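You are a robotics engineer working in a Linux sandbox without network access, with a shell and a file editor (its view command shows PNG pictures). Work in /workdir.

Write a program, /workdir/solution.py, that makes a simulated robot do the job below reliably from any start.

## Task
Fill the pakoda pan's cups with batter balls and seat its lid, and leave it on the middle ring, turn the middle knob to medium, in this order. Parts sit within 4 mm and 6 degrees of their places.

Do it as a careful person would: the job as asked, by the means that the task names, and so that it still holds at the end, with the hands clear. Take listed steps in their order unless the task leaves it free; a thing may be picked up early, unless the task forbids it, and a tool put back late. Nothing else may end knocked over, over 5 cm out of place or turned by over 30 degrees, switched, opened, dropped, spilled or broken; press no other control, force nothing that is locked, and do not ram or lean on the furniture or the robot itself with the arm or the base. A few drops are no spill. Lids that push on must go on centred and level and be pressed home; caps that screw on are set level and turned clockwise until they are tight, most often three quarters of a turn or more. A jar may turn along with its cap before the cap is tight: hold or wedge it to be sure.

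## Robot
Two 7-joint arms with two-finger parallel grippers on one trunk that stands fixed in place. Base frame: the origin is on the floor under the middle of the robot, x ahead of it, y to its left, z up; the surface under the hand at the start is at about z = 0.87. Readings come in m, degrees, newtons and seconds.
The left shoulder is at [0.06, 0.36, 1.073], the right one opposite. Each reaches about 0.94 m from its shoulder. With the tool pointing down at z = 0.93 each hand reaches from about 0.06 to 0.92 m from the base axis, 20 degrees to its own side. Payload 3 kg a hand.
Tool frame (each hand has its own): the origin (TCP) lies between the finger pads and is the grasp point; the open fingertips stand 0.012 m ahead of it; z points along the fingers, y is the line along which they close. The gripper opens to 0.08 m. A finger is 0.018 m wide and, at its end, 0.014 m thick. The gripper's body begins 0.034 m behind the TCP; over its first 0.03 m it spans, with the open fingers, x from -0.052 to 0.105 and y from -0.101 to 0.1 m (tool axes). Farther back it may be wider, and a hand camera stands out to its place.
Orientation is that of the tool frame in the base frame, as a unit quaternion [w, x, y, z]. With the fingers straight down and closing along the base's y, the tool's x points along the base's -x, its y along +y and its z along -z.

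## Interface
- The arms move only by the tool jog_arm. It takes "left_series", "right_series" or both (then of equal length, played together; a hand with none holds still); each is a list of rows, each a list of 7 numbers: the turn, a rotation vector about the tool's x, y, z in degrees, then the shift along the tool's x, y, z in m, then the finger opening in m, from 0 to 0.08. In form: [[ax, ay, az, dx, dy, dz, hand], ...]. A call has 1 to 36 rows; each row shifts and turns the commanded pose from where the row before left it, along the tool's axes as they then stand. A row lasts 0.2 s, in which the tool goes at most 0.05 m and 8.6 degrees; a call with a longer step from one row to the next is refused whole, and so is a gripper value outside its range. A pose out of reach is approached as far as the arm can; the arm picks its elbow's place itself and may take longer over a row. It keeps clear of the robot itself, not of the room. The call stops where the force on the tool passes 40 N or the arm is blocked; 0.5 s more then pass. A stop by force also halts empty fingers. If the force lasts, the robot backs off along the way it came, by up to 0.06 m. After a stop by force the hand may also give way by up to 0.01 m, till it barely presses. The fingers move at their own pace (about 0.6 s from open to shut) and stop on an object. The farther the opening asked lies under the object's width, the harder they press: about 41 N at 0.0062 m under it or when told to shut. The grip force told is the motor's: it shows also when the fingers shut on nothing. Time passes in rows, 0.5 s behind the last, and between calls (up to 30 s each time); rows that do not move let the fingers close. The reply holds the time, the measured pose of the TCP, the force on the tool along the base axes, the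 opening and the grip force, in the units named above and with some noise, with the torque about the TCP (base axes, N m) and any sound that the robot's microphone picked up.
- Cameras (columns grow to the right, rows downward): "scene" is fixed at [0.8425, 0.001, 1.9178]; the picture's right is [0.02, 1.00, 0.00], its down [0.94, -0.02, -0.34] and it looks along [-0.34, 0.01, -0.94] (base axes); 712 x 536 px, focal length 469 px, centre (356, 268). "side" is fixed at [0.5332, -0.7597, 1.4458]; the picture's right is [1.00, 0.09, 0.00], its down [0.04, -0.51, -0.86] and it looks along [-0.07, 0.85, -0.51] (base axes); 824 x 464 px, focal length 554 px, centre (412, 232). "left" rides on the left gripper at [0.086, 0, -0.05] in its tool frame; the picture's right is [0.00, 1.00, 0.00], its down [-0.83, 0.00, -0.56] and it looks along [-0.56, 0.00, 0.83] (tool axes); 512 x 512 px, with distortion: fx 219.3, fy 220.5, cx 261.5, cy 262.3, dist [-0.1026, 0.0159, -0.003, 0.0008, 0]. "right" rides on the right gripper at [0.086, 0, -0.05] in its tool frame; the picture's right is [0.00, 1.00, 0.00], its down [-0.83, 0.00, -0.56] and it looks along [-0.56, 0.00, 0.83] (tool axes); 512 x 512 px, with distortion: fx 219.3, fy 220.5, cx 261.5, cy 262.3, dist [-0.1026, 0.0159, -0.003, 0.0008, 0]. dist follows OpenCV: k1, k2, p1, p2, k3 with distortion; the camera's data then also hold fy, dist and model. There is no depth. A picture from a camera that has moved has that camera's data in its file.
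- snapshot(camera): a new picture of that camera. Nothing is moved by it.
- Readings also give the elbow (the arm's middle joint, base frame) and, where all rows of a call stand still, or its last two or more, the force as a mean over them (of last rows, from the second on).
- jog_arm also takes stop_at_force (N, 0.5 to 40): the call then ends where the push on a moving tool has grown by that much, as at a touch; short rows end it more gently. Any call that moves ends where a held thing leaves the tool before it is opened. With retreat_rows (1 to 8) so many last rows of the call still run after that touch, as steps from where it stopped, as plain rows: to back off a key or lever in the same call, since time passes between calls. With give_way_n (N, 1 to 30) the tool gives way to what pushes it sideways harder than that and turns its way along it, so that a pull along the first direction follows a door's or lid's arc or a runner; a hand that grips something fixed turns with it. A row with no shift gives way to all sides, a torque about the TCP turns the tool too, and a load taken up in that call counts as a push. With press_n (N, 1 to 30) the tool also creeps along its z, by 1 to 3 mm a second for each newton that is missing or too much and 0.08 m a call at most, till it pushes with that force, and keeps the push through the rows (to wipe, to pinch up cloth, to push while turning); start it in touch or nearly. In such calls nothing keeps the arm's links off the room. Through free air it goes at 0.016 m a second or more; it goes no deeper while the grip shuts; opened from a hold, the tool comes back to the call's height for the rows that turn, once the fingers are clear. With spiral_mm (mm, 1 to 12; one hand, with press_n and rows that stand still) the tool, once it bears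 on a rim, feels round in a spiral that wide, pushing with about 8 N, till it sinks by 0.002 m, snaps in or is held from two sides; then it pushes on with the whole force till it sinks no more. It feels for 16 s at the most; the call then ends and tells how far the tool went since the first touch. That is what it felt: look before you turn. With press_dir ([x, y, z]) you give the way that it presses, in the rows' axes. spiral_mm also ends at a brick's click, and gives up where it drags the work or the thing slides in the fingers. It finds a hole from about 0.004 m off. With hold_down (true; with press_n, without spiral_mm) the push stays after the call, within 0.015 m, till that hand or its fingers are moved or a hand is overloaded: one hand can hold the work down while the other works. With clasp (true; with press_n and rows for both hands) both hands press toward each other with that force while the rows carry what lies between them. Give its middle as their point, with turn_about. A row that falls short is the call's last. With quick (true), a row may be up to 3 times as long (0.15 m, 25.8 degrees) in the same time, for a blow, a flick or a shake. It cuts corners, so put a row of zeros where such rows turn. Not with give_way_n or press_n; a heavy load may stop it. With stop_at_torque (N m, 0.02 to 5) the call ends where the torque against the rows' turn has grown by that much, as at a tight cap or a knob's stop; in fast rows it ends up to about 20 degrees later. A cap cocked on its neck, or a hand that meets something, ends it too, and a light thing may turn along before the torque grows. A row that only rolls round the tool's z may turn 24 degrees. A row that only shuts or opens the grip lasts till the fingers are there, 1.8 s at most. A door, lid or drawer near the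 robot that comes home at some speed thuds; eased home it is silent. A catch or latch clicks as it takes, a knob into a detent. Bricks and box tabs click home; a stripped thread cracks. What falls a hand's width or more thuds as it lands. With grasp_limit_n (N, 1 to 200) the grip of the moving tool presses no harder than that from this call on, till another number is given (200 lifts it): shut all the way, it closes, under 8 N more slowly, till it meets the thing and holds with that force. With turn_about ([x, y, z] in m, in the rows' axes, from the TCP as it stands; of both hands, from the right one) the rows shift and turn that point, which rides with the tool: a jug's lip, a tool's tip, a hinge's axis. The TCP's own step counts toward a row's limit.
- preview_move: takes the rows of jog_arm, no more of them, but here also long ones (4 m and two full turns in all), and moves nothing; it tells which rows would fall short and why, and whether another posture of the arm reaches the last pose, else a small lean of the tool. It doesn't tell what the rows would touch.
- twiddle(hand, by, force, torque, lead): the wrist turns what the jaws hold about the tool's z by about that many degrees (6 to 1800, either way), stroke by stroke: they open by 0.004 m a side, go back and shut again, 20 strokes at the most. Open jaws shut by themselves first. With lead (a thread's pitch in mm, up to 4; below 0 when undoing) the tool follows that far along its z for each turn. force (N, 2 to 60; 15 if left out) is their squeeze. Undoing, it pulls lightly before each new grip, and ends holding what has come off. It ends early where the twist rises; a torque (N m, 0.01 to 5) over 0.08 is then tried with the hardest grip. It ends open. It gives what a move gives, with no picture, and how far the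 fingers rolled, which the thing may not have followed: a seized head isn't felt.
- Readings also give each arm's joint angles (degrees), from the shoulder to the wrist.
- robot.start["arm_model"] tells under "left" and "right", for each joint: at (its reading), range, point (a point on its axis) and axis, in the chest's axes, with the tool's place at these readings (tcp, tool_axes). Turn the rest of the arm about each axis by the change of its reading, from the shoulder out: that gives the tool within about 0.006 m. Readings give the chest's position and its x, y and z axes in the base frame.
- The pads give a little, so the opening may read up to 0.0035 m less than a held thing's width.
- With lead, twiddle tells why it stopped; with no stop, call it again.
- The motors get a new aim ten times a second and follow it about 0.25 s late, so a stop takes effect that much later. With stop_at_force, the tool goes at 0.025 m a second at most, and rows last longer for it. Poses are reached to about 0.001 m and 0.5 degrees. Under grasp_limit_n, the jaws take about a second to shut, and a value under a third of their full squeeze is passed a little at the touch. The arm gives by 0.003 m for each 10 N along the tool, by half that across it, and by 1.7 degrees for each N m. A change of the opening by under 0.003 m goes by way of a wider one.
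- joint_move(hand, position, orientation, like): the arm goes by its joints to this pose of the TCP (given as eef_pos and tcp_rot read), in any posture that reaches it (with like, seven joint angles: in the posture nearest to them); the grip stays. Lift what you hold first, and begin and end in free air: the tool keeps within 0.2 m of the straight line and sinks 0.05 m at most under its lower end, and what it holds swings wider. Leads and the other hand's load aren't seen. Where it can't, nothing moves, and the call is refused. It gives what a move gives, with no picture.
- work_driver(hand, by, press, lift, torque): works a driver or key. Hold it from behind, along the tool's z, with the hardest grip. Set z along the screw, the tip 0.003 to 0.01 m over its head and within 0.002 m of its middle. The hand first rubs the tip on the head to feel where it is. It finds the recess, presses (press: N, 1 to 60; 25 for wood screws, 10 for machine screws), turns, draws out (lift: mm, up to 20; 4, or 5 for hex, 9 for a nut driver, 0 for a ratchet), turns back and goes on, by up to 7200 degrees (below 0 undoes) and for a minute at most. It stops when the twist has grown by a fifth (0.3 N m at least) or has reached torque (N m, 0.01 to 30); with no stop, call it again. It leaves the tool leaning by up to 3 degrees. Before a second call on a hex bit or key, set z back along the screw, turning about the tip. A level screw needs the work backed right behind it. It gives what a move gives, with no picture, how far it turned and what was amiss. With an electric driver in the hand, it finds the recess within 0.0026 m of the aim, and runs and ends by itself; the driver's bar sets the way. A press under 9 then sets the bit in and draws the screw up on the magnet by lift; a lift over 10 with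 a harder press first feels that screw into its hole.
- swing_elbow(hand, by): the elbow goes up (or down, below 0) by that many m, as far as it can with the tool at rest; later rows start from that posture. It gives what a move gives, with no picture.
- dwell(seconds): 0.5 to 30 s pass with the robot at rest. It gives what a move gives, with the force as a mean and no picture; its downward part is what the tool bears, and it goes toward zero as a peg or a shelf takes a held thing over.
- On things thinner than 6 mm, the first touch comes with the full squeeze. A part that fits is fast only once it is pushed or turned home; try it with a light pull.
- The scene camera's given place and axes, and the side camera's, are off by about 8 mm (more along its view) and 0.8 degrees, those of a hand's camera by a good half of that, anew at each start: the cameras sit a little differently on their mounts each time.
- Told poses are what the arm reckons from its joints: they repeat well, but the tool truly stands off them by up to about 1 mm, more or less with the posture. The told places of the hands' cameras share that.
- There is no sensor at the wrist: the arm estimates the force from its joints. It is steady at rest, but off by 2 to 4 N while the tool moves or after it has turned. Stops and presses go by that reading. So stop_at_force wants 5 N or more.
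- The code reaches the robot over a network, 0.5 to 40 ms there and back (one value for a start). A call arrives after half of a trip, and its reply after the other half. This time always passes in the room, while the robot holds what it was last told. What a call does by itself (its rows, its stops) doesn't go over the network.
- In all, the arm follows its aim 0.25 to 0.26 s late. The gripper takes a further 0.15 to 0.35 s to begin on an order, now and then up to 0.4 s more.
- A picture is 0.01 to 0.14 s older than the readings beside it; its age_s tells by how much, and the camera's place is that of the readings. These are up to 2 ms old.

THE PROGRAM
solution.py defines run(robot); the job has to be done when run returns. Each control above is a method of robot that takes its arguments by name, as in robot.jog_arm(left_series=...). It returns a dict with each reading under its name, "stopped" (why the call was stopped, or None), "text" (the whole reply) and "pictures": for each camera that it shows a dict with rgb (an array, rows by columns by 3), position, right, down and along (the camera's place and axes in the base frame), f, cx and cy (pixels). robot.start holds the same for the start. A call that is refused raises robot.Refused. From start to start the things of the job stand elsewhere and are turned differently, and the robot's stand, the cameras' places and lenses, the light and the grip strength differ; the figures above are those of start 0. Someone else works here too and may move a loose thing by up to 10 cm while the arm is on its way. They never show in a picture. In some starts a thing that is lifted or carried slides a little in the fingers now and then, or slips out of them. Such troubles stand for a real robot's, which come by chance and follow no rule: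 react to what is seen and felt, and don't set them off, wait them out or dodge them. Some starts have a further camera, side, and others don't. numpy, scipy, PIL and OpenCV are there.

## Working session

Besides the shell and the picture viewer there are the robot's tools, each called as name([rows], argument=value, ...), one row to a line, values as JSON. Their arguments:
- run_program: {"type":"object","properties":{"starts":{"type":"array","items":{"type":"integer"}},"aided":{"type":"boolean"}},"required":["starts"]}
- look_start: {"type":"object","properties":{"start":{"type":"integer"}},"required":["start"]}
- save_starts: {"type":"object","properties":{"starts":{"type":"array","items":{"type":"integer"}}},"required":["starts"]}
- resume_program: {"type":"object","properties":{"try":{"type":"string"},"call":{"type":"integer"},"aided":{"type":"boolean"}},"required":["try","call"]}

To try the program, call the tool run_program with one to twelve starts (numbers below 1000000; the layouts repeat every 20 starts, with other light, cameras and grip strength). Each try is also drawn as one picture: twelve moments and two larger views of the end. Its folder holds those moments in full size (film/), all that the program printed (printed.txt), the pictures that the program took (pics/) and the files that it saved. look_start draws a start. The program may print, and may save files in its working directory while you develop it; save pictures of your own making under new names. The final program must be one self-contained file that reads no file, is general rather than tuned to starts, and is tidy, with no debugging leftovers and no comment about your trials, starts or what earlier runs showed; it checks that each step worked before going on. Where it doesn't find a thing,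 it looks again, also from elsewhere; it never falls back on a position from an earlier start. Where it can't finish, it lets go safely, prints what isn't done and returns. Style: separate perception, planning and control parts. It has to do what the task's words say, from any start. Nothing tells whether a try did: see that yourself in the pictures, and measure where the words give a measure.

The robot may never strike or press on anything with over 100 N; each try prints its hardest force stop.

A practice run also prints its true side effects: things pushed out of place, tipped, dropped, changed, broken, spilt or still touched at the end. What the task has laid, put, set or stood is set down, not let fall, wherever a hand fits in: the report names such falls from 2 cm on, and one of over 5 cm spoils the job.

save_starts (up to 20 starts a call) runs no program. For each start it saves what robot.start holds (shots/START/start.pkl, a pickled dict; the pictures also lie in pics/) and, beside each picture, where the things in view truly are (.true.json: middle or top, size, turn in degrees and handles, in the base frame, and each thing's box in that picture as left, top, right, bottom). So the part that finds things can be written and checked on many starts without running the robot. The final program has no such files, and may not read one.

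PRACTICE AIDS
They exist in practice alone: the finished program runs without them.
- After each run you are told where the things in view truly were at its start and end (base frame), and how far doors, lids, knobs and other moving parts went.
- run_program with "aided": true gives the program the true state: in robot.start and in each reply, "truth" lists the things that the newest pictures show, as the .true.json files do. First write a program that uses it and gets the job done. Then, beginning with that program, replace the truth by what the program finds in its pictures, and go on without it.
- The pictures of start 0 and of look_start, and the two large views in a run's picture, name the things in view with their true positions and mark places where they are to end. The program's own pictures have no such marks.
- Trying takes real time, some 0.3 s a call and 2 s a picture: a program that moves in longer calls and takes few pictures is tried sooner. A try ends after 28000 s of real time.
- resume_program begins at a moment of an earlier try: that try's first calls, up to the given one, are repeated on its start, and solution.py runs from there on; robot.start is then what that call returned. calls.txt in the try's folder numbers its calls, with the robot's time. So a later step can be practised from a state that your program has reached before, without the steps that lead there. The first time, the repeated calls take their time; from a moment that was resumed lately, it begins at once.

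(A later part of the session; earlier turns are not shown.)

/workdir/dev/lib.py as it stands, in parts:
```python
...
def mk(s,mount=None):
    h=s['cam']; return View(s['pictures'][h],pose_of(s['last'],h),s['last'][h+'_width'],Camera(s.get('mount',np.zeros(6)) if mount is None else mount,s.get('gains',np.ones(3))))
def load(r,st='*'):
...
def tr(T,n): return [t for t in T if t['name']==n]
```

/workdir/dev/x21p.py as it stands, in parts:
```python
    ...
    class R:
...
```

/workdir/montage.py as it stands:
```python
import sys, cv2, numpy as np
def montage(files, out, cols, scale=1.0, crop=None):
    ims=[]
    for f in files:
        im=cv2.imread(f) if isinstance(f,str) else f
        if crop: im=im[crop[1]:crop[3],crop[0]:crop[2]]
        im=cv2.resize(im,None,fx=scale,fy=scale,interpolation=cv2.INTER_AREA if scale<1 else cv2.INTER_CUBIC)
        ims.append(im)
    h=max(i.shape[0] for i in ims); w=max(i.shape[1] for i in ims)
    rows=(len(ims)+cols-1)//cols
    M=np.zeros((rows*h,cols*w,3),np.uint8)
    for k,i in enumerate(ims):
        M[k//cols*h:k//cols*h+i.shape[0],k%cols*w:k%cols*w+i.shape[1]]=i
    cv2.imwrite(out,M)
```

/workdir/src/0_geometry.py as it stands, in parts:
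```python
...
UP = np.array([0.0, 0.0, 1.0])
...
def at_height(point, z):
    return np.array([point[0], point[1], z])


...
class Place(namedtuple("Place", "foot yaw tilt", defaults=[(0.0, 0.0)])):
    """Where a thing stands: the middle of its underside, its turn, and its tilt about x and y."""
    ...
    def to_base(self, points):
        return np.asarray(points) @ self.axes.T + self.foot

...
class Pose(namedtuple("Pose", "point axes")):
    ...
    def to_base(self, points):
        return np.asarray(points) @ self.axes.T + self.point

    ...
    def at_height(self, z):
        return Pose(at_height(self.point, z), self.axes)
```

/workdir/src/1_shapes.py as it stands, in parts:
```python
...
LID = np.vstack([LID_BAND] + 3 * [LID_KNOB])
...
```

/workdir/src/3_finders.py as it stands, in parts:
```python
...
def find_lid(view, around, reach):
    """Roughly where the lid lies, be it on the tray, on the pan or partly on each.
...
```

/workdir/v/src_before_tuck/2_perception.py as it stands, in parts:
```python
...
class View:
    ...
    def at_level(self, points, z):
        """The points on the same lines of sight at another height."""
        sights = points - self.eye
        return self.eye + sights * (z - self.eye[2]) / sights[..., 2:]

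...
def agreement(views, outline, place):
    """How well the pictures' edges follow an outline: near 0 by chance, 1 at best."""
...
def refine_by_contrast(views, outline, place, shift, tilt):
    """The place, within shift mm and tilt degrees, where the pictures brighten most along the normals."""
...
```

```bash
cd /workdir && cat src/5_control.py src/6_scene.py
```

```text
# ======================================================================================== control


class Failed(Exception):
    """A step could not be done."""


class Arms:
    """Moves the hands through poses and keeps the newest readings."""

    def __init__(self, robot):
        self.robot = robot
        self.readings = robot.start
        self.openings = {hand: min(self.width(hand), 0.08) for hand in SIDES}
        self.aims = {hand: self.pose(hand) for hand in SIDES}

    def pose(self, hand):
        w, x, y, z = self.readings[f"{hand}_tcp_rot"]
        return Pose(np.array(self.readings[f"{hand}_eef_pos"]), Rotation.from_quat([x, y, z, w]).as_matrix())

    def width(self, hand):
        return self.readings[f"{hand}_width"]

    def holds(self, hand, width, slack=0.006):
        lost = f"({hand} hand): the held thing left" in (self.readings["stopped"] or "")
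        return abs(self.width(hand) - width) < slack and not lost

    def grip(self, hands, opening, force=200):
        self.openings.update(dict.fromkeys(hands, opening))
        series = {f"{hand}_series": [[0.0] * 6 + [opening]] for hand in hands}
        self.readings = self.robot.jog_arm(**series, grasp_limit_n=force)

    def move(self, paths, step=0.045, bound=False, **options):
        """Take each hand through its poses, together. Tells whether nothing stopped them.

        A free hand sets out from where it is; a bound one, which what it grips may have pulled
        aside, sets out from its last aim so that no strain builds up.
        """
        if not bound:
            self.aims.update({hand: self.pose(hand) for hand in paths})
        rows = self._rows(paths, step)
        for first in range(0, len(next(iter(rows.values()))), 36):
            series = {f"{hand}_series": rows[hand][first:first + 36] for hand in rows}
            self.readings = self.robot.jog_arm(**series, **options)
            if self.readings["stopped"] or "out of reach" in self.readings["text"]:
                self.aims.update({hand: self.pose(hand) for hand in paths})
                return False
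        self.aims.update({hand: poses[-1] for hand, poses in paths.items()})
        return True

    def feel(self, paths, force=6):
        """Move slowly, stopping at a touch. Gives the distance that is left to go."""
        self.move(paths, step=0.005, stop_at_force=force)
        return max(np.linalg.norm(self.pose(hand).point - poses[-1].point) for hand, poses in paths.items())

    def set_down(self, hand, pose, force=6):
        """Lower what the hand holds. The force reading is rough, so an early touch has to be felt twice."""
        width = self.width(hand)
        if self.feel({hand: [pose]}, force) > 0.008 and self.holds(hand, width):
            self.feel({hand: [pose]}, force)

    def travel(self, hand, pose, z=TRAVEL_Z):
        """Go to a pose by way of a height that clears what stands about."""
        here = self.pose(hand)
        corners = [end.at_height(max(end.point[2], z)) for end in (here, pose)]
        path = [within_reach(hand, corner) for corner in corners] + [pose]
        if not self.move({hand: path}) and self.readings["stopped"]:
            raise Failed(f"the {hand} arm was stopped on its way: {self.readings['stopped']}")

    def carry(self, hand, pose):
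        """Lift what the hand holds to the height of a pose, then go there gently."""
        here = self.pose(hand)
        return self.move({hand: [here.at_height(max(here.point[2], pose.point[2])), pose]}, step=0.023)

    def wound_up(self, hand):
        """Whether the shoulder has drifted round to near its stop."""
        return abs(self.readings[f"{hand}_joint angles"][0]) > 140

    def take_posture(self, hand, pose, joints):
        """Go to a pose in free air, in the posture nearest to these joint angles. Tells whether there was a way."""
        x, y, z, w = Rotation.from_matrix(pose.axes).as_quat().tolist()
        try:
            self.readings = self.robot.joint_move(hand=hand, position=pose.point.tolist(), orientation=[w, x, y, z],
                                                  like=list(joints))
        except self.robot.Refused:
            return False
        return not self.readings["stopped"]

    def _rows(self, paths, step):
        """The rows along the paths: the point, the wrist's turn and the fingers' lean each go straight."""
        def coordinates(hand, pose):
            lean = Rotation.align_vectors([pose.axes[:, 2]], [-UP])[0]
            yaw = bearing(-lean.inv().apply(pose.axes[:, 0]))
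            return [*pose.point, *lean.as_rotvec(degrees=True), wrap(yaw, about=-70 * SIDES[hand])]

        corners = np.array([[coordinates(hand, pose) for pose in [self.aims[hand], *poses]]
                            for hand, poses in paths.items()])
        legs = np.diff(corners, axis=1)
        effort = np.maximum(np.linalg.norm(legs[..., :3], axis=2) / step, np.linalg.norm(legs[..., 3:], axis=2) / 7)
        counts = np.ceil(effort.max(axis=0)).astype(int).clip(1)
        rows = {}
        for hand, line in zip(paths, corners):
            stops = np.vstack([line[:1]] + [np.linspace(a, b, n + 1)[1:] for a, b, n in zip(line, line[1:], counts)])
            stops = np.vstack([stops, stops[-1], stops[-1]])
            turns = (Rotation.from_rotvec(stops[:, 3:6], degrees=True)
                     * Rotation.from_euler("z", stops[:, 6:], degrees=True) * Rotation.from_matrix(FINGERS_DOWN))
            rows[hand] = np.c_[(turns[:-1].inv() * turns[1:]).as_rotvec(degrees=True),
                               turns[:-1].inv().apply(np.diff(stops[:, :3], axis=0)),
                               np.full(len(stops) - 1, self.openings[hand])].tolist()
        return rows


# ====================================================================================== the scene

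ANY_HALF_TURN = np.arange(-90.0, 90.0, 3.0)
LOOK_AROUND = np.array([[0, 0, 0], [0, 0.12, 0.03], [0, -0.12, 0.03], [0.08, 0, 0.06], [-0.08, 0, 0.06]])
MOVED_AT_MOST = 0.14

Sighting = namedtuple("Sighting", "point view pose")


class Scene:
    """Where the things are. It takes the hands' cameras to where they can find that out."""

    def __init__(self, robot, arms):
        self.robot, self.arms = robot, arms
        self.cameras = dict.fromkeys(SIDES, Camera())
        self.pan = self.lid = self.tray = self.knob = self.ring = self.frying_pan = None
        self.bare_hob = None
        self.empty_cups = []

    def look(self, hand, pose=None):
        if pose is not None:
            if self.arms.wound_up(hand):
                self.park(hand)
            self.arms.travel(hand, within_reach(hand, pose))
        picture = self.robot.snapshot(camera=hand)["pictures"][hand]
        return View(picture, self.arms.pose(hand), self.arms.width(hand), self.cameras[hand])

    def search(self, name, hand, pose, finder):
        """What finder makes of the view from a pose, or else from the places around it."""
        for shift in LOOK_AROUND:
            found = finder(self.look(hand, pose.shifted(shift)))
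            if found is not None:
                return found
        raise Failed(f"the {name} is nowhere to be seen")

    def park(self, hand):
        """Take a hand out of the other's way and view; a wound-up arm is unwound there."""
        y = 0.0 if self.tray is None else self.tray.foot[1]
        pose = Pose.down([0.42, SIDES[hand] * max(0.5, 0.42 + SIDES[hand] * y), COUNTER_Z + 0.33])
        self.arms.travel(hand, pose)
        if self.arms.wound_up(hand) and self.arms.pose(hand).point[2] > FREE_AIR_Z:
            self.arms.take_posture(hand, pose, self.robot.start[f"{hand}_joint angles"])

    def survey(self):
        self.park("right")
        overview = self.calibrate("left")
        self.lid = find([overview], LID, self.pan.foot, (0.25, 0.5))
        if self.lid is None:
            self.lid = self.search("lid", "left", self.overview("left"),
                                   lambda view: find_lid(view, self.pan.foot, (0.3, 0.6)))
        self.find_frying_pan()
        self.park("left")
        self.calibrate("right")
        counter = self.pan.foot - TRAY_FLOOR * UP
        self.tray = self.search("tray", "right", viewpoint("right", counter, 0.42, 0, -20),
                                lambda view: find([view], TRAY, counter, (0.1, 0.3), yaws_near(0, 45, 1), 0.005))

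    @staticmethod
    def overview(hand):
        return Pose.down([0.45, 0.05 + 0.22 * SIDES[hand], COUNTER_Z + 0.33], lean=-15)

    def calibrate(self, hand):
        """Find the pan, and from several views of it the camera's mount error. Gives the widest view."""
        def from_afar(view):
            place = find_at_any_height(view, EMPTY_PAN, np.array([0.5, 0.05, COUNTER_Z]), (0.25, 0.5), ANY_HALF_TURN)
            return place and ([view], [place])

        for _ in range(4):
            views, places = self.search("pan", hand, self.overview(hand), from_afar)
            for distance, yaw, lean in ((0.19, -40, -5), (0.16, 25, -34), (0.21, 60, 10), (0.18, 125, -10)):
                view = self.look(hand, viewpoint(hand, places[0].foot, distance, -SIDES[hand] * yaw, lean))
                place = find_at_any_height(view, EMPTY_PAN, places[0].foot, 0.03, yaws_near(places[0].yaw, 4))
                if place is None:
                    break
                views, places = [view] + views, [place] + places
            else:
                mount, pan = calibrate(views, EMPTY_PAN, places)
                if all(agreement([view], EMPTY_PAN, pan) > 0.6 for view in views):
                    self.cameras[hand], self.pan = Camera(mount, colour_gains(views, pan)), pan
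                    return views[-1]
        raise Failed(f"the views of the {hand} camera don't agree on where the pan is")

    def find_frying_pan(self):
        """Look over the hob for the frying pan that the hands have to keep clear of, if there is one."""
        hob = self.pan.foot + [0.35, 0.15, RING_HEIGHT - TRAY_FLOOR]
        try:
            self.frying_pan = self.search("frying pan", "left", viewpoint("left", hob, 0.40, 0, -10),
                                          lambda view: find_frying_pan(view, hob, (0.2, 0.35)))
        except Failed:
            self.frying_pan = None

    def find_pan(self, hand, outline=PAN):
        """Find the pan anew from above. Gives the view."""
        def finder(view):
            pan = (find([view], outline, self.pan.foot, 0.006, yaws_near(self.pan.yaw, 4), least=0.65)
                   or find_at_any_height(view, outline, self.pan.foot, MOVED_AT_MOST, yaws_near(self.pan.yaw, 90, 3)))
            return pan and (pan, view)

        for _ in range(3):
            before = self.pan.foot
            self.pan, view = self.search("pan", hand, viewpoint(hand, before, 0.23, -20 * SIDES[hand], -25), finder)
            if apart(self.pan.foot, before) < 0.03:
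                break
        return view

    def look_into_pan(self, hand):
        """Note which cups are empty. Gives the balls in the pan, the worst placed first."""
        view = self.find_pan(hand)
        balls = balls_in_pan(view, self.pan)
        self.empty_cups = empty_cups(balls, self.pan)
        return balls

    def track_pan(self, view):
        """Whether a close view shows the pan where it was; its place is then brought up to date."""
        pan = find([view], PAN, self.pan.foot, 0.006, yaws_near(self.pan.yaw, 2), least=0.4)
        self.pan = pan or self.pan
        return pan is not None

    def loose_balls(self, view):
        """The batter balls on and about the tray that lie in neither pan."""
        def loose(ball):
            if apart(view.at_level(ball, self.pan.foot[2] + PAN_PLATE), self.pan.foot) < PAN_RADIUS:
                return False
            frying = self.frying_pan
            if frying and apart(view.at_level(ball, frying.foot[2] + 0.02), frying.foot) < FRYING_PAN_RADIUS:
                return False
            return beyond_tray(ball, self.tray) < 0.25 and ball[0] > self.tray.foot[0] - 0.2

        return [ball for ball in find_balls(view, resting_height(self.tray.foot, self.tray)) if loose(ball)]

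    def find_loose_balls(self, hand):
        spot = self.tray.to_base([0, 0.25 * SIDES[hand], 0])
        balls = self.search("next batter ball", hand, viewpoint(hand, spot, 0.34, 0, -22),
                            lambda view: self.loose_balls(view) or None)
        return sorted(balls, key=lambda ball: apart(ball, self.pan.foot))

    def find_lid(self, hand, yaw):
        """Find the lid in two views, ending with the fingers above its knob. Tells whether it is seated."""
        def finder(view):
            lid = find_lid(view, at_height(self.lid.foot, self.pan.foot[2]), 2 * MOVED_AT_MOST)
            return lid and (lid, view)

        for _ in range(5):
            before = self.lid.foot
            self.lid, above = self.search("lid", hand, camera_over(hand, before, 0.27, yaw), finder)
            if apart(self.lid.foot, before) > 0.04:
                continue
            views = [above, self.look(hand, from_above(hand, self.lid.foot + (LID_HEIGHT + 0.04) * UP, yaw))]
            halfway_up = Place(above.at_level(self.lid.foot, self.pan.foot[2] + 0.015), 0.0)
            lid = refine_by_contrast(views, LID, halfway_up, shift=21, tilt=16)
            if all(agreement([view], LID, lid) > 0.38 for view in views):
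                self.lid = lid
                pan = find(views, PAN, at_height(lid.foot, self.pan.foot[2]), 0.01, yaws_near(self.pan.yaw, 90, 3))
                self.pan = pan or self.pan
                return pan is not None and lid_is_seated(views, pan)
        raise Failed("the views of the lid don't agree")

    def find_ring(self, hand):
        """The middle ring: the top of the wire support over the big burner."""
        def finder(view):
            burner = find([view], BURNER, hob, 0.2, least=0.55)
            return burner and Sighting(burner.foot, view, self.arms.pose(hand))

        hob = self.tray.foot + [0.42, 0.0, RING_HEIGHT]
        for _ in range(2):
            self.bare_hob = self.search("middle ring", hand, viewpoint(hand, hob, 0.33, -30 * SIDES[hand], -15), finder)
            self.ring = self.bare_hob.point
            if apart(self.ring, hob) < 0.07:
                break
            hob = self.ring

    def find_pan_on_hob(self, hand):
        """Find the pan, and the ring under it anew, from where the bare ring was seen. Gives the view."""
        def finder(view):
            pan = find([view], COVERED_PAN, self.ring, MOVED_AT_MOST, yaws_near(self.pan.yaw, 90, 3), least=0.4)
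            return pan and (pan, view)

        self.pan, view = self.search("pan with its lid", hand, self.bare_hob.pose, finder)
        self.ring = self.bare_hob.point + support_shift(self.bare_hob.view, view, self.bare_hob.point)
        return view

    def find_knob(self, hand):
        """The middle one of the hob's five knobs."""
        panel = self.tray.foot + [0.18, -0.2, PANEL_HEIGHT]
        self.knob = self.search("row of knobs", hand, viewpoint(hand, panel, 0.32, 0, -25),
                                lambda view: find_middle_knob(view, panel, (0.12, 0.25)))

    def read_knob(self, hand):
        """How far the knob is turned from off; its place is measured closely on the way."""
        def finder(view):
            knob = find([view], KNOB, self.knob.foot, 0.008, (self.knob.yaw,), cell=0.001)
            pointer = knob and read_pointer(view, knob)
            return None if pointer is None else (knob, pointer)

        pose = camera_over(hand, self.knob.foot, 0.15, 0)
        self.knob, pointer = self.search("knob's pointer", hand, pose, finder)
        return wrap(pointer - self.knob.yaw - 90, about=90)
```

```bash
cd /workdir && cat src/7_job.py; cat dev/lib.py dev/ed.py dev/t48.py dev/mkx.sh
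```

```text
# ======================================================================================== the job

TOLERANCE = 0.004
MEDIUM = 130.0
LID_OPENING, HANDLE_OPENING, KNOB_OPENING = 0.06, 0.064, 0.048


class Cook:
    """The steps of the job. Each looks before it acts, checks what came of it and tries again."""

    def __init__(self, robot):
        self.arms = Arms(robot)
        self.scene = Scene(robot, self.arms)

    # ---- batter balls

    def fill_cups(self, hand="right"):
        """Balls that lie badly in the pan are put right before any more are brought."""
        scene = self.scene
        self.arms.openings[hand] = BALL_OPENING
        allowances = 4 * [0.0026] + 2 * [0.0032] + 3 * [TOLERANCE] + 12 * [CUP_PLAY]
        for _ in range(20):
            balls = scene.look_into_pan(hand)
            worst = off_cups(balls[0], scene.pan) if balls else 0.0
            if worst > allowances[0]:
                allowances.pop(0)
                self.reseat_ball(hand, *balls)
            elif scene.empty_cups:
                self.bring_balls(hand)
            else:
                if worst > TOLERANCE:
                    print(f"Not done: centring every ball (one lies {1000 * worst:.0f} mm off its cup's middle).")
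                return scene.park(hand)
        raise Failed("some cups are still empty")

    def bring_balls(self, hand):
        for ball in self.scene.find_loose_balls(hand):
            if self.scene.empty_cups and self.pick_ball(hand, ball) and not self.place_ball(hand):
                return

    def reseat_ball(self, hand, ball, *others):
        """Slide a ball to the middle of the cup that it lies in, or else bring it to a free one."""
        arms, scene = self.arms, self.scene
        scene.empty_cups = empty_cups(others, scene.pan)
        if not scene.empty_cups:
            return
        cup = min(scene.pan.to_base(CUPS[scene.empty_cups]), key=lambda middle: apart(middle, ball))
        grasp = ball_grasp(hand, ball, others, scene)
        arms.openings[hand] = BALL_OPENING
        arms.travel(hand, grasp.shifted(0.03 * UP))
        if apart(cup, ball) > CUP_PLAY:
            if self.take_ball(hand, grasp):
                self.place_ball(hand)
        elif self.take_ball(hand, grasp, force=3):
            shift = (apart(cup, ball) + BALL_LAG) * heading(bearing(cup - ball))
            arms.move({hand: [grasp.shifted(shift)]}, step=0.002, bound=True)
            arms.grip([hand], BALL_RELEASE)

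    def pick_ball(self, hand, expected):
        """Take the loose ball that lies nearest to where one is expected, once two views agree on it."""
        arms, scene = self.arms, self.scene
        arms.openings[hand] = BALL_OPENING
        for _ in range(4):
            above = scene.look(hand, camera_over(hand, expected, 0.215, -20 * SIDES[hand]))
            loose = sorted(scene.loose_balls(above), key=lambda ball: apart(ball, expected))
            if not loose:
                return False
            moved, expected = apart(loose[0], expected), loose[0]
            if moved > 0.04:
                continue
            others = [ball for ball in find_balls(above, expected[2]) if apart(ball, expected) > 0.01]
            arms.move({hand: [ball_grasp(hand, expected, others, scene).shifted(0.055 * UP)]})
            ball = triangulate_ball(above, expected, scene.look(hand), scene.tray)
            if ball is not None and self.take_ball(hand, ball_grasp(hand, ball, others, scene)):
                return True
        return False

    def take_ball(self, hand, grasp, force=10):
        if self.arms.feel({hand: [grasp.shifted(0.03 * UP), grasp]}) > 0.005:
            return False
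        self.arms.grip([hand], 0.0, force)
        if self.arms.holds(hand, BALL_WIDTH, slack=0.008):
            return True
        self.arms.grip([hand], BALL_OPENING)
        return False

    def place_ball(self, hand):
        """Carry the held ball low over the pan and set it into an empty cup. Tells whether it got there."""
        arms, scene = self.arms, self.scene
        grasp, carry_z = arms.aims[hand], scene.pan.foot[2] + 0.067
        for _ in range(4):
            yaw = cup_yaw(hand, scene.pan, scene.empty_cups[0])
            arms.carry(hand, Pose.down(at_height(scene.pan.foot + 0.05 * heading(yaw), carry_z), yaw))
            if not arms.holds(hand, BALL_WIDTH, slack=0.012):
                return False
            if scene.track_pan(scene.look(hand)):
                break
            scene.look_into_pan(hand)
            if not scene.empty_cups:
                raise Failed("no cup is free for the ball in the hand")
        else:
            raise Failed("the pan isn't to be seen under the ball")
        release = ball_release(hand, grasp, scene.pan, scene.empty_cups.pop(0))
        if not arms.move({hand: [release.at_height(carry_z)]}):
            if arms.holds(hand, BALL_WIDTH, slack=0.012):
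                raise Failed("the hand can't bring the ball over its cup")
            return False
        arms.set_down(hand, release)
        held = arms.holds(hand, BALL_WIDTH, slack=0.012)
        if held:
            arms.grip([hand], BALL_RELEASE)
        arms.move({hand: [release.at_height(carry_z)]}, step=0.016)
        return held

    # ---- lid

    def seat_lid(self, hand="left"):
        yaw = 30 * SIDES[hand]
        for _ in range(7):
            self.arms.openings[hand] = LID_OPENING
            if self.scene.find_lid(hand, yaw):
                return
            if self.pick_lid(hand, yaw):
                self.put_lid(hand, yaw)
        raise Failed("the lid doesn't sit on the pan")

    def pick_lid(self, hand, yaw):
        grasp = lid_grasp(self.scene.lid, yaw)
        if self.arms.feel({hand: [grasp.shifted(-0.03 * grasp.axes[:, 2]), grasp]}) > 0.004:
            return False
        self.arms.grip([hand], 0.0)
        if self.arms.holds(hand, 2 * LID_KNOB_RADIUS):
            return True
        self.arms.grip([hand], LID_OPENING)
        return False

    def put_lid(self, hand, yaw):
        """Carry the held lid low to the pan, see both in one view and press the lid home."""
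        arms, scene = self.arms, self.scene
        carry_z = scene.pan.foot[2] + 0.048 + LID_GRIP
        for _ in range(4):
            lookout = Pose.down(at_height(scene.pan.foot + [0, 0.06 * SIDES[hand], 0], carry_z), yaw)
            arms.carry(hand, lookout)
            if not arms.holds(hand, 2 * LID_KNOB_RADIUS):
                return
            view = scene.look(hand)
            if scene.track_pan(view):
                break
            scene.find_pan(hand)
        else:
            raise Failed("the pan isn't to be seen under the lid")
        here = arms.pose(hand)
        held = refine_by_contrast([view], LID_BAND, Place(here.point - LID_GRIP * UP, 0.0), shift=12, tilt=0)
        held = refine([view], LID_BAND, held, reaches=(2, 2))
        scene.lid = Place(scene.pan.foot + PAN_PLATE * UP, 0.0)
        home = Pose.down(here.point + scene.lid.foot - held.foot - 0.0005 * UP, yaw)
        if arms.move({hand: [home.at_height(carry_z)]}, step=0.02):
            arms.set_down(hand, home, force=9)
        arms.grip([hand], LID_OPENING)

    # ---- pan

    def move_pan(self):
        scene = self.scene
        scene.find_frying_pan()
        scene.park("left")
        scene.find_ring("right")
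        carry = plan_carry(scene.ring, scene.frying_pan)
        if carry is None:
            raise Failed("the hands can't bring the pan to the middle ring")
        for _ in range(8):
            view = scene.find_pan("right", COVERED_PAN)
            scene.pan = Place(scene.pan.foot, wrap(scene.pan.yaw, 180))
            if not lid_is_seated([view], scene.pan):
                scene.park("right")
                self.seat_lid()
            elif abs(scene.pan.yaw) > 20:
                self.square_pan()
            elif self.carry_pan(carry):
                scene.park("left")
                return self.centre_pan("right")
            scene.park("left")
        raise Failed("the hands get no lasting hold of the pan's handles")

    def take_handles(self, holds):
        arms, pan = self.arms, self.scene.pan
        for hold in reversed(holds):
            arms.openings[hold.hand] = HANDLE_OPENING
            arms.travel(hold.hand, within_reach(hold.hand, handle_approach(hold, pan, 0.075)))
        ways_down = {hold.hand: [handle_approach(hold, pan, HANDLE_CLEAR), handle_grasp(hold, pan)] for hold in holds}
        if arms.feel(ways_down, force=9) > 0.004:
            return False
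        arms.grip([hold.hand for hold in holds], 0.0)
        if all(arms.holds(hold.hand, HANDLE_WIDTH, slack=0.004) for hold in holds):
            return True
        self.leave_handles(holds)
        return False

    def leave_handles(self, holds):
        arms = self.arms
        arms.grip([hold.hand for hold in holds], HANDLE_OPENING)
        arms.move({hold.hand: [handle_approach(hold, held_pan(hold, arms.pose(hold.hand)), HANDLE_CLEAR)]
                   for hold in holds}, step=0.01)

    def firm_holds(self, holds):
        return [hold for hold in holds if self.arms.holds(hold.hand, HANDLE_WIDTH)]

    def lead_pan(self, holds, places, step):
        """Take the held pan through places, in legs short enough to keep the hands on its handles."""
        stops = []
        for start, end in zip([self.scene.pan, *places], places):
            shares = np.linspace(0, 1, 2 + int(abs(end.yaw - start.yaw) / 4))[1:]
            stops += [Place(start.foot + share * (end.foot - start.foot), start.yaw + share * (end.yaw - start.yaw))
                      for share in shares]
        paths = {hold.hand: [handle_grasp(hold, stop) for stop in stops] for hold in holds}
        arrived = self.arms.move(paths, step=step, bound=True)
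        self.scene.pan = held_pan(holds[0], self.arms.aims[holds[0].hand])
        return arrived and len(self.firm_holds(holds)) == len(holds)

    def square_pan(self):
        """Turn the pan where it stands, by its nearer handle, till each hand has a handle on its side."""
        pan = self.scene.pan
        hand, other = ("left", "right") if pan.yaw > 0 else ("right", "left")
        holds = [Hold(hand, 10, 0)]
        self.scene.park(other)
        if self.take_handles(holds):
            self.lead_pan(holds, [Place(pan.foot, 0.0)], step=0.004)
            self.leave_handles(holds)

    def carry_pan(self, carry):
        """Tells whether the pan came near the ring. If a slipped handle isn't regained, the pan is set down."""
        arms, scene, holds = self.arms, self.scene, carry.holds
        start, route = scene.pan, plan_route(carry, scene.pan, scene.frying_pan)
        if route is None:
            raise Failed("the frying pan leaves no way to the middle ring")
        arms.take_posture("right", handle_grasp(holds[1], start).at_height(FREE_AIR_Z), ELBOW_IN)
        if not self.take_handles(holds):
            return False
        for _ in range(4):
            if self.lead_pan(holds, [stop for stop in route if stop.foot[0] > scene.pan.foot[0] - 0.005], step=0.012):
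                self.lead_pan(holds, [carry.landing], step=0.002)
                self.leave_handles(holds)
                return True
            if scene.pan.foot[0] < start.foot[0] + 0.02 or not self.regain_handle(holds):
                break
        self.lower_pan(holds)
        return apart(scene.pan.foot, scene.ring) < 0.1

    def lower_pan(self, holds):
        """Let the pan down onto the hob or the tray with whichever hands still hold it, and let go."""
        arms, scene, firm = self.arms, self.scene, self.firm_holds(holds)
        pan = held_pan(firm[0], arms.pose(firm[0].hand)) if firm else scene.pan
        z = scene.ring[2] if pan.foot[0] > scene.ring[0] - 0.2 else scene.tray.foot[2] + TRAY_FLOOR
        scene.pan = Place(at_height(pan.foot, z), pan.yaw)
        if firm:
            arms.feel({hold.hand: [handle_grasp(hold, scene.pan)] for hold in firm}, force=14)
        self.leave_handles(holds)

    def regain_handle(self, holds):
        """Feel for a handle that has slipped and sunk, take it again and lift the pan level."""
        arms, pan = self.arms, self.scene.pan
        if len(self.firm_holds(holds)) != 1:
            return False
        lost, firm = sorted(holds, key=self.firm_holds(holds).count)

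        def arc(*droops):
            return {lost.hand: [sunken_grasp(lost, firm, pan, droop) for droop in droops]}

        arms.grip([lost.hand], 0.08)
        arms.move(arc(-8), step=0.01)
        arms.grip([lost.hand], 0.01)
        arms.feel(arc(0, 8, 16, 24))
        touch = min(np.arange(-8, 24, 0.25), key=lambda droop: abs(
            sunken_grasp(lost, firm, pan, droop).point[2] - arms.pose(lost.hand).point[2]))
        arms.move(arc(touch - 1.5), step=0.01)
        arms.grip([lost.hand], 0.08)
        arms.feel(arc(touch + 4.8), force=9)
        arms.grip([lost.hand], 0.0)
        return lost in self.firm_holds(holds) and arms.move(arc(touch / 2 + 2.4, 0), step=0.005)

    def centre_pan(self, hand, allowances=(0.0015, 0.0018, 0.002, 0.0025, 0.003, 0.0035)):
        """Slide the pan by one handle till a picture shows it on the ring's middle."""
        scene = self.scene
        for allowed in allowances:
            view = scene.find_pan_on_hob(hand)
            if not lid_is_seated([view], scene.pan):
                raise Failed("the lid has left its seat")
            if apart(scene.pan.foot, scene.ring) < allowed:
                return
            slide = plan_slide(hand, scene.pan, scene.ring, scene.frying_pan)
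            if slide is None:
                break
            hold, goal = slide
            if self.take_handles([hold]):
                far = apart(scene.pan.foot, goal.foot) > 0.02
                path = [nose_up(handle_grasp(hold, place), place) for place in (scene.pan, goal) if far]
                self.arms.move({hand: path + [handle_grasp(hold, goal)]}, step=0.002, bound=True)
                scene.pan = goal
                self.leave_handles([hold])
        raise Failed("the pan stands off the ring's middle")

    # ---- knob

    def set_knob(self, hand="right"):
        arms, scene = self.arms, self.scene
        arms.openings[hand] = KNOB_OPENING
        scene.find_knob(hand)
        for _ in range(5):
            missing = MEDIUM - scene.read_knob(hand)
            if abs(missing) < 3:
                return
            point = scene.knob.foot + 0.021 * UP
            yaw = wrap(scene.knob.yaw + MEDIUM - missing + 115, 180, about=-missing / 2)
            arms.move({hand: [Pose.down(point + lift * UP, yaw) for lift in (0.064, 0.03)]})
            if arms.feel({hand: [Pose.down(point, yaw)]}) < 0.004:
                arms.grip([hand], 0.0, force=15)
                if arms.holds(hand, 2 * KNOB_RADIUS):
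                    arms.move({hand: [Pose.down(point, yaw + missing)]}, bound=True)
                arms.grip([hand], KNOB_OPENING)
        raise Failed("the knob doesn't point to medium")

    # ---- the end

    def check_pan(self):
        self.centre_pan("right", allowances=(0.004, 0.002, 0.0025, 0.003, 0.0035))

    def withdraw(self):
        """Set down whatever the hands still hold, and take them away."""
        arms = self.arms
        laden = [hand for hand in SIDES if arms.openings[hand] == 0 and arms.width(hand) > 0.005]
        if laden:
            arms.feel({hand: [arms.pose(hand).at_height(COUNTER_Z + 0.025)] for hand in laden}, force=9)
        for hand in laden:
            arms.grip([hand], min(arms.width(hand) + 0.012, 0.08))
        for hand in SIDES:
            self.scene.park(hand)


def run(robot):
    cook = Cook(robot)
    steps = [("finding the things", cook.scene.survey),
             ("filling the cups with batter balls", cook.fill_cups),
             ("seating the lid", cook.seat_lid),
             ("setting the pan on the middle ring", cook.move_pan),
             ("turning the middle knob to medium", cook.set_knob),
             ("seeing that the pan still stands on the ring", cook.check_pan)]
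    for index, (_, step) in enumerate(steps):
        try:
            step()
        except (Failed, robot.Refused) as reason:
            print(f"Not done: {', '.join(name for name, _ in steps[index:])} ({reason}).")
            break
    try:
        cook.withdraw()
    except (Failed, robot.Refused) as reason:
        print(f"Not done: taking the hands clear ({reason}).")
import glob,pickle,sys,json,time
sys.path.insert(0,'/workdir')
for _f in sorted(glob.glob('/workdir/src/[0-9]_*.py')): exec(compile(open(_f).read(),_f,'exec'))
from montage import montage
np.set_printoptions(precision=4, suppress=True, linewidth=170)
def pose_of(r,h):
    q=r[h+'_tcp_rot']; return Pose(np.array(r[h+'_eef_pos']),Rotation.from_quat([*q[1:],q[0]]).as_matrix())
def mk(s,mount=None):
    h=s['cam']; return View(s['pictures'][h],pose_of(s['last'],h),s['last'][h+'_width'],Camera(s.get('mount',np.zeros(6)) if mount is None else mount,s.get('gains',np.ones(3))))
def load(r,st='*'):
    S=pickle.load(open(glob.glob('/workdir/runs/%03d_*%s/shots.pkl'%(r,'' if st=='*' else 'start%d'%st))[0],'rb'))
    for s in S:
        p=s['pictures'][s['cam']]
        if p['rgb'].ndim<3: p['rgb']=cv2.imdecode(p['rgb'],1)
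    if S and 'gains' not in S[0]:
        c=[s for s in S if s['cam']=='right' and 'calibrate' in s['tag']][-4:]
        t=tr(c[0]['truth'],'pakoda pan')[0]; m=[s for s in S if s['cam']=='right'][-1]['mount']
        g=colour_gains([mk(s,m) for s in c],Place(np.array(t['centre'])-0.014*UP,t['yaw']+90))
        for s in S:
            if s['cam']=='right': s['gains']=g
    return S
def draw(v,items=(),k=2,text=''):
    im=v.rgb.copy(); im[~v.clear]=im[~v.clear]*[1,.6,.6]
    im=cv2.resize(np.clip(im,0,255).astype(np.uint8)[...,::-1],None,fx=k,fy=k,interpolation=cv2.INTER_CUBIC)
    for o,p in items:
        for u in v.project(p.to_base(o[:,:3])): cv2.circle(im,tuple(np.round(u*k+(k-1)/2).astype(int)),1,(0,255,0),-1)
    cv2.putText(im,text,(5,25),0,.8,(0,0,255),2)
    return im
def tr(T,n): return [t for t in T if t['name']==n]
import glob
def ed(n,*pairs):
    f=glob.glob('/workdir/src/%d_*.py'%n)[0]; s=open(f).read()
    for a,b in zip(pairs[::2],pairs[1::2]):
        if isinstance(a,tuple):
            i=s.index(a[0]); j=s.index(a[1],i) if a[1] else len(s); s=s[:i]+b+s[j:]
        else:
            assert s.count(a)==1,(s.count(a),a); s=s.replace(a,b)
    open(f,'w').write(s)
from lib import *
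import re,os
A={}
for f in sorted(glob.glob('/workdir/runs/0[12]*/log.txt')):
    if int(f.split('/')[3][:3])<13: continue
    L=open(f).read().split('\n'); tag=''
    for i,l in enumerate(L):
        if ' PIC ' in l: tag=l.split('/')[-1]
        if 'lid_is_seated' in l:
            m=re.search(r'0\.0 \[([-\d., ]+)\](?:.*tilt (\d+))?',L[i-1]); a=np.mean(eval('['+m[1]+']'))
            if a>.6: A.setdefault(tag,[]).append((round(float(a),2),m[2],l.split()[-1][0]))
for k,v in A.items(): print(k,len(v),sorted(v,key=lambda x:x[0])[:12])
E=[]
for d in sorted(os.listdir('/workdir/runs')):
    m=re.match(r'(\d+)_start(\d+)',d)
    if int(m[1]) not in (13,14,15,18,20,25): continue
    for s in load(int(m[1]),int(m[2])):
        if s['tag'].endswith('put_lid') and tr(s['truth'],'glass lid'):
            t=tr(s['truth'],'glass lid')[0]; v=mk(s); here=pose_of(s['last'],'left'); c=np.array(t['centre'])-.03*UP
            n=Place(here.point-LID_GRIP*UP,0.)
            h=refine_by_contrast([v],LID_BAND,n,shift=12,tilt=0); h=refine([v],LID_BAND,h,reaches=(2,2))
            z=refine([v],LID_BAND,Place(v.at_level(h.foot,n.foot[2]),0.),reaches=(2,2))
            E.append([*(1000*(n.foot-c)),*(1000*(h.foot-c)),*(1000*(z.foot-c)[:2]),*(1000*(v.at_level(h.foot,n.foot[2])-c)[:2]),t['tilt'],agreement([v],LID_BAND,h)])
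E=np.array(E); np.set_printoptions(precision=2); ok=E[:,10]<2
print(len(E),E[ok].mean(0),E[ok].std(0),np.abs(E[ok]).max(0),E[ok,11].min(),sep='\n'); print(E[~ok])
#!/bin/bash
cd /workdir; (echo; echo "PLAN=$1"; cat dev/x21.py) > dev/x21p.py; ./build.sh dev/x21p.py
```

```bash
cd /workdir/dev && cat record.py | head -60; nproc; cat > t49.py <<'E'
from lib import *
import re,os
from multiprocessing import Pool
def one(a):
    r,st=a; out=[]
    try: S=load(r,st)
    except Exception as e: return out
    for i in range(len(S)-1):
        a,b=S[i],S[i+1]
        if 'find_lid' in a['tag'] and a['tag'].endswith('search') and b['tag'].endswith('find_lid') or ('find_lid' in a['tag'] and b['tag'].endswith('find_lid') and b['last']['left_eef_pos'][2]<a['last']['left_eef_pos'][2]-.03):
            if not tr(b.get('truth') or [],'glass lid'): continue
            t=tr(b['truth'],'glass lid')[0]
            out.append((r,st,i,a,b,t))
    return out
if __name__=='__main__':
    J=[]
    for d in sorted(os.listdir('/workdir/runs')):
        m=re.match(r'(\d+)_start(\d+)',d)
        if m and int(m[1])>=13: J.append((int(m[1]),int(m[2])))
    with Pool(4) as p: R=sum(p.map(one,J),[])
    print(len(R)); pickle.dump(R,open('/tmp/lidpairs.pkl','wb'))
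    print(R[0][5], R[0][3]['tag'],R[0][4]['tag'])
    print([(r[0],r[1],r[5]['tilt']) for r in R if r[5]['tilt']>1])
E
python3 t49.py
```

```text
# ---- development wrapper (not part of the final program)
import pickle, sys, traceback
np.set_printoptions(precision=4, suppress=True, linewidth=170)
_run = run
_LOG = open("log.txt", "w")
def L(*a): print(*a, file=_LOG, flush=True)
def _who():
    f = sys._getframe(2); n = []
    while f:
        if f.f_code.co_name not in ("<listcomp>", "<lambda>", "run", "look", "search", "move", "w", "<module>"): n.append(f.f_code.co_name)
        if f.f_code.co_name == "run": break
        f = f.f_back
    return "/".join(n[::-1])
class Rec:
    def __init__(s, r): s.r = r; s.start = r.start; s.Refused = r.Refused; s.last = r.start; s.shots = []; s.truth = r.start.get("truth", []); s.n = 0
    def jog_arm(s, **k):
        o = s.last = s.r.jog_arm(**k); s.n += 1
        for h in ("left", "right"):
            if h + "_series" in k:
                L(s.n, "%.1f" % o["t"], _who(), h, len(k[h + "_series"]), o[h + "_eef_pos"], "F", o[h + "_force"], "w", o[h + "_width"], o[h + "_grasp_force"])
        if "_pan" in _who() and "travel" not in _who(): L("      ", [(t["name"][-4:], t.get("centre") or t.get("top"), t["yaw"], t.get("tilt")) for t in o.get("truth", []) if t["name"] in ("middle ring", "pakoda pan", "glass lid")])
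        ex = {a: b for a, b in o.items() if not a.startswith(("left_", "right_", "left j", "right j", "chest", "text", "truth", "pic")) and a != "t" and b is not None}
        if ex: L("  !!", s.n, _who(), ex)
        return o
    def _other(s, name, **k):
        h = k["hand"]; b = s.last[h + "_joint angles"]; o = s.last = getattr(s.r, name)(**k); s.n += 1
        L(s.n, "%.1f" % o["t"], _who(), h, b, ">", o[h + "_joint angles"], o[h + "_eef_pos"], o["stopped"]); return o
    def swing_elbow(s, **k): return s._other("swing_elbow", **k)
    def joint_move(s, **k): return s._other("joint_move", **k)
    def snapshot(s, camera):
        o = s.r.snapshot(camera=camera); s.n += 1; s.truth = o.get("truth", [])
        d = dict(o); d.update(cam=camera, tag=_who(), n=s.n, mount=_cook[0].scene.cameras[camera].mount, gains=_cook[0].scene.cameras[camera].gains, last={k: v for k, v in s.last.items() if k not in ("pictures", "truth")})
        d["pictures"] = {camera: dict(o["pictures"][camera])}
        d["pictures"][camera]["rgb"] = cv2.imencode(".png", d["pictures"][camera]["rgb"])[1]
        L(s.n, "PIC", len(s.shots), d["tag"]); s.shots.append(d)
        return {"pictures": o["pictures"]}
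_cook = []
def _err(name, p, foot=True):
    c = [t for t in _rec.truth if t["name"] == name]
    if not c: return ""
    g = lambda t: np.array(t.get("pivot") or t.get("top") or (t["centre"][:2] + [t["foot_top_z"][0]] if foot else t["centre"]))
    t = min(c, key=lambda t: apart(g(t), p))
    return "err %s yaw %s tilt %s" % (((p - g(t)) * 1000).round(1), t.get("yaw", t.get("now")), t.get("tilt"))
def _wrap(name, show):
    f = globals()[name]
    def w(*a, **k):
        o = f(*a, **k); L("   ", name, show(o, *a)); return o
    globals()[name] = w
_NAMES = dict(PAN="pakoda pan", EMPTY_PAN="pakoda pan", COVERED_PAN="pakoda pan", PAN_BODY="pakoda pan", LID="glass lid", LID_BAND="glass lid", KNOB="middle knob", KNOB_ROW="middle knob", BURNER="middle ring", TRAY="", FRYING_PAN="")
def _show_refine(o, views, outline, *a):
    n = [k for k in _NAMES if globals().get(k) is outline] or ["?"]
    return "%s %s %.1f %s %s" % (n[0], o.foot, o.yaw, [round(float(agreement([v], outline, o)), 2) for v in views], _err(_NAMES.get(n[0]), o.foot))
_wrap("refine", _show_refine); _wrap("refine_by_contrast", lambda o, *a: _show_refine(o, *a) + " est %s" % np.round(o.tilt, 1))
_wrap("calibrate", lambda o, views, *a: "%s %s %s %.1f %s %s" % ((o[0][:3] * 1000).round(1), np.degrees(o[0][3:]).round(2), o[1].foot, o[1].yaw, _err("pakoda pan", o[1].foot), [round(float(agreement([v], EMPTY_PAN, o[1])), 2) for v in views]))
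_wrap("triangulate_ball", lambda o, *a: o if o is None else "%s %s" % (o, _err("batter ball", o, False)))
_wrap("read_pointer", lambda o, v, k: "%s %s" % (o and wrap(o - 90, about=90), _err("middle knob", k.foot)))
for _n in ("empty_cups", "plan_carry", "plan_slide", "find_frying_pan", "support_shift", "lid_is_seated"): _wrap(_n, lambda o, *a: o)
_wrap("balls_in_pan", lambda o, v, pan: [round(1000 * float(off_cups(b, pan)), 1) for b in o]); _wrap("plan_route", lambda o, *a: o and [p.foot for p in o])
2
116
{'name': 'glass lid', 'centre': [0.381, 0.337, 0.904], 'size': [0.177, 0.177, 0.06], 'yaw': -153.0, 'tilt': 0, 'foot_top_z': [0.874, 0.934]} seat_lid/find_lid seat_lid/find_lid
[(17, 16, 4), (17, 4, 11), (17, 4, 11), (17, 4, 11), (17, 7, 14), (17, 7, 14), (18, 4, 11), (25, 7, 3), (25, 7, 21)]
```

```bash
cd /workdir/dev && cat > t50.py <<'E'
from lib import *
from multiprocessing import Pool
R=pickle.load(open('/tmp/lidpairs.pkl','rb'))
def one(x):
    r,st,i,a,b,t=x
    views=[mk(a),mk(b)]; c=np.array(t['centre'])
    rough=find_lid(views[0],at_height(c,0.874),0.03)
    if rough is None: return (r,st,i,t['tilt'],None)
    half=Place(views[0].at_level(rough.foot,0.874+0.015),0.)
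    o=[]
    for tilt in (16,0):
        t0=time.time(); l=refine_by_contrast(views,LID,half,shift=21,tilt=tilt)
        o.append([*(1000*(l.to_base(.03*UP)-c)),np.hypot(*l.tilt),*[agreement([v],LID,l) for v in views],time.time()-t0])
    return (r,st,i,t['tilt'],np.array(o))
with Pool(2) as p: O=p.map(one,R)
pickle.dump(O,open('/tmp/lidfits.pkl','wb'))
np.set_printoptions(precision=2)
print([o[:4] for o in O if o[4] is None])
O=[o for o in O if o[4] is not None]
lev=np.array([o[4] for o in O if o[3]<=1])
for k in (0,1): print(k,'mean',lev[:,k].mean(0),'sd',lev[:,k].std(0),'max',np.abs(lev[:,k]).max(0),'min',lev[:,k,4:6].min(0),np.percentile(lev[:,k,4:6],5,axis=0))
for o in O:
    if o[3]>1 or o[4][0,3]>1.5 or o[4][:,4:6].min()<.6: print(o[:4],o[4][0,:6],o[4][1,:6])
E
time python3 t50.py
```

```text
[]
0 mean [-0.77  0.02 -0.67  1.25  0.8   0.77  0.71] sd [1.55 2.74 1.15 0.76 0.04 0.07 0.15] max [12.67 27.23  8.2   5.92  0.89  0.85  1.69] min [0.51 0.17] [0.74 0.7 ]
1 mean [ 0.02  0.35 -0.41  0.    0.8   0.81  0.23] sd [1.27 2.76 0.47 0.   0.03 0.07 0.04] max [11.27 28.13  1.46  0.    0.89  0.9   0.41] min [0.73 0.21] [0.75 0.74]
(13, 0, 36, 0) [-1.7  -1.95 -1.38  2.01  0.78  0.73] [-0.35 -0.79 -0.72  0.    0.82  0.88]
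(13, 15, 40, 0) [-1.18 -0.42 -1.1   1.59  0.83  0.76] [ 0.38 -0.69 -0.61  0.    0.77  0.77]
(13, 3, 42, 0) [-1.71 -2.02 -1.39  2.06  0.79  0.76] [-0.79 -0.51 -0.8   0.    0.8   0.87]
(13, 4, 49, 0) [-1.7   0.25 -1.51  1.65  0.82  0.82] [-0.12  0.18 -1.07  0.    0.81  0.85]
(14, 11, 39, 0) [-2.26  0.25 -1.4   1.55  0.84  0.84] [-0.95  0.63 -0.93  0.    0.77  0.82]
(14, 4, 36, 0) [12.67 27.23  8.2   3.23  0.68  0.17] [11.27 28.13  0.14  0.    0.76  0.21]
(14, 4, 41, 0) [-1.47  0.12 -1.6   1.61  0.82  0.82] [ 0.06  0.03 -1.06  0.    0.81  0.88]
(14, 5, 42, 0) [-2.81 -1.1  -1.17  2.76  0.81  0.73] [-0.81  0.47 -0.09  0.    0.85  0.83]
(14, 9, 36, 0) [-3.65 -2.08  3.34  5.92  0.51  0.69] [-0.76 -0.22  0.13  0.    0.77  0.81]
(15, 1, 39, 0) [-0.27 -0.39 -0.32  1.63  0.78  0.79] [0.99 0.02 0.13 0.   0.79 0.81]
(15, 12, 42, 0) [-0.98 -2.2  -1.94  2.06  0.82  0.72] [ 0.74 -0.94 -1.19  0.    0.84  0.85]
(15, 14, 39, 0) [-1.14 -0.85 -0.35  1.62  0.84  0.8 ] [ 0.45 -0.75  0.03  0.    0.77  0.83]
(15, 16, 39, 0) [-1.66 -0.47 -1.35  2.43  0.74  0.75] [ 0.03  0.87 -0.29  0.    0.81  0.85]
(15, 18, 39, 0) [-0.9  -1.52 -1.02  1.83  0.73  0.67] [ 0.18 -0.15 -0.3   0.    0.77  0.81]
(15, 19, 39, 0) [-2.49  0.23 -0.84  1.59  0.8   0.78] [-0.95 -0.21 -0.61  0.    0.8   0.83]
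(15, 20, 39, 0) [-1.33 -0.95 -1.71  2.05  0.82  0.72] [ 0.27  0.32 -0.79  0.    0.85  0.83]
(17, 1, 42, 0) [-0.38 -0.84 -0.95  2.14  0.82  0.79] [ 1.16  0.21 -0.35  0.    0.77  0.83]
(17, 12, 42, 0) [-0.46 -1.77 -1.12  1.92  0.82  0.73] [ 0.89 -0.38 -0.45  0.    0.84  0.84]
(17, 15, 39, 0) [-2.19 -0.05 -1.41  1.84  0.85  0.7 ] [ 0.08 -0.09 -1.01  0.    0.86  0.78]
(17, 16, 39, 4) [-1.29 -0.05 -1.73  4.58  0.77  0.7 ] [-0.88  4.15  0.52  0.    0.69  0.56]
(17, 16, 42, 0) [-1.42 -0.68 -1.48  2.57  0.75  0.71] [ 0.46  0.68 -0.67  0.    0.8   0.83]
(17, 4, 44, 11) [-2.58 -0.42  0.78 11.73  0.57  0.48] [ -0.42   2.5  -11.08   0.     0.55   0.37]
(17, 4, 46, 11) [-2.45 -0.11  0.24 11.26  0.53  0.43] [ -0.4    3.36 -11.56   0.     0.53   0.36]
(17, 4, 48, 11) [-2.41 -0.36  0.81 11.51  0.54  0.43] [ -0.39   3.45 -11.35   0.     0.49   0.34]
(17, 7, 43, 14) [-1.31 -0.33  0.46 11.35  0.68  0.6 ] [-0.03 -3.43 14.79  0.    0.41  0.37]
(17, 7, 45, 14) [-1.27 -0.26  0.52 11.3   0.77  0.63] [-0.29 -3.25 13.83  0.    0.32  0.31]
(18, 0, 39, 0) [-1.8  -0.87 -0.95  1.57  0.76  0.81] [-0.32 -0.77 -0.53  0.    0.78  0.87]
(18, 11, 46, 0) [-2.3   0.31 -1.18  1.79  0.83  0.75] [-0.73  0.97 -0.61  0.    0.81  0.9 ]
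(18, 12, 43, 0) [-0.82 -2.28 -1.38  2.01  0.84  0.72] [ 0.61 -1.09 -0.47  0.    0.85  0.83]
(18, 16, 39, 0) [-1.81 -0.29 -1.5   2.    0.76  0.74] [-0.24  0.58 -0.83  0.    0.8   0.85]
(18, 4, 42, 11) [-0.84  0.02  1.24  8.99  0.83  0.63] [ 1.01 -1.93 17.11  0.    0.34  0.23]
(18, 4, 45, 0) [-2.23 -0.66 -1.8   2.24  0.81  0.76] [-0.06 -0.37 -1.01  0.    0.79  0.86]
(18, 5, 39, 0) [-2.43 -1.33 -0.9   2.17  0.81  0.74] [-0.79 -0.18 -0.28  0.    0.75  0.83]
(18, 7, 41, 0) [-0.6   0.39 -1.36  1.56  0.83  0.78] [ 0.74 -0.36 -1.1   0.    0.78  0.79]
(20, 1, 40, 0) [-0.45  0.09 -0.73  1.78  0.82  0.82] [ 1.03  0.58 -0.32  0.    0.78  0.82]
(20, 11, 43, 0) [-2.12 -0.06 -1.01  1.54  0.77  0.85] [-0.7   0.09 -0.65  0.    0.78  0.89]
(20, 14, 45, 0) [-1.37 -0.82 -0.27  1.63  0.82  0.79] [ 0.14 -0.92  0.18  0.    0.78  0.79]
(20, 15, 43, 0) [-1.36  0.73 -1.24  1.66  0.85  0.72] [ 0.36  0.14 -0.88  0.    0.78  0.82]
(20, 7, 42, 0) [-0.97 -0.98 -1.61  1.81  0.79  0.73] [ 0.36  0.01 -1.    0.    0.78  0.76]
(20, 9, 39, 0) [-1.59 -0.76 -1.1   1.8   0.77  0.78] [-0.05 -0.37 -0.56  0.    0.83  0.85]
(25, 1, 43, 0) [-0.8  -0.51 -0.6   2.06  0.8   0.77] [0.63 0.46 0.01 0.   0.78 0.82]
(25, 5, 42, 0) [-2.25 -1.28 -1.06  2.25  0.81  0.76] [-0.7   0.16 -0.25  0.    0.81  0.82]
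(25, 7, 41, 3) [-0.94 -1.8  -2.19  3.76  0.79  0.68] [-0.63  1.64 -0.74  0.    0.77  0.66]
(25, 7, 53, 21) [ 31.64 -35.29 -43.32  11.23   0.29   0.16] [ 30.03 -13.97 -33.28   0.     0.26   0.12]
real	1m12.416s
user	2m20.707s
sys	0m1.125s
```

```bash
cd /workdir/dev && python3 t48.py 2>&1 | cut -c1-400
```

```text
find_lid 71 [(0.76, '4', 'F'), (0.77, '3', 'T'), (0.88, '0', 'T'), (0.9, '0', 'T'), (0.91, '0', 'T'), (0.91, None, 'T'), (0.92, '0', 'T'), (0.92, '0', 'T'), (0.92, '0', 'T'), (0.93, '0', 'T'), (0.93, '0', 'T'), (0.93, '0', 'T')]
find_pan 102 [(0.71, '21', 'F'), (0.79, '3', 'T'), (0.94, '0', 'T'), (0.94, '0', 'T'), (0.95, '0', 'T'), (0.95, '0', 'T'), (0.95, '0', 'T'), (0.95, '0', 'T'), (0.95, '0', 'T'), (0.95, '0', 'T'), (0.95, '0', 'T'), (0.96, '0', 'T')]
find_pan_on_hob 178 [(0.82, '0', 'T'), (0.82, None, 'T'), (0.83, '0', 'T'), (0.83, '0', 'T'), (0.84, None, 'T'), (0.85, '0', 'T'), (0.85, '0', 'T'), (0.89, '0', 'T'), (0.9, '0', 'T'), (0.9, '0', 'T'), (0.9, '0', 'T'), (0.9, '0', 'T')]
48
[-0.45 -0.11 -0.4  -0.5  -0.24  0.19 -0.06 -0.07 -0.08  0.03  0.27  0.61]
[0.59 0.58 1.06 1.04 0.91 1.07 1.04 1.23 1.01 1.14 0.45 0.06]
[1.9  1.6  2.9  3.6  2.26 4.18 2.28 3.31 2.27 3.04 1.   0.7 ]
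0.4519557767412249
[[-0.8   0.4   0.8  -0.95 -1.49  1.76  0.31 -0.92 -0.25 -1.09  2.    0.55]
 [ 4.8   1.5  -3.5  -0.97 -8.57 -7.97 -3.98 -9.84 -3.65 -9.89 16.    0.36]
 [-1.3   0.9   4.9   9.37  2.85  1.73  6.83  1.78  6.94  1.63 17.    0.42]
 [-1.3   1.4   4.5   4.91  4.41  7.15  6.82  5.82  6.9   5.51 16.    0.37]]
```

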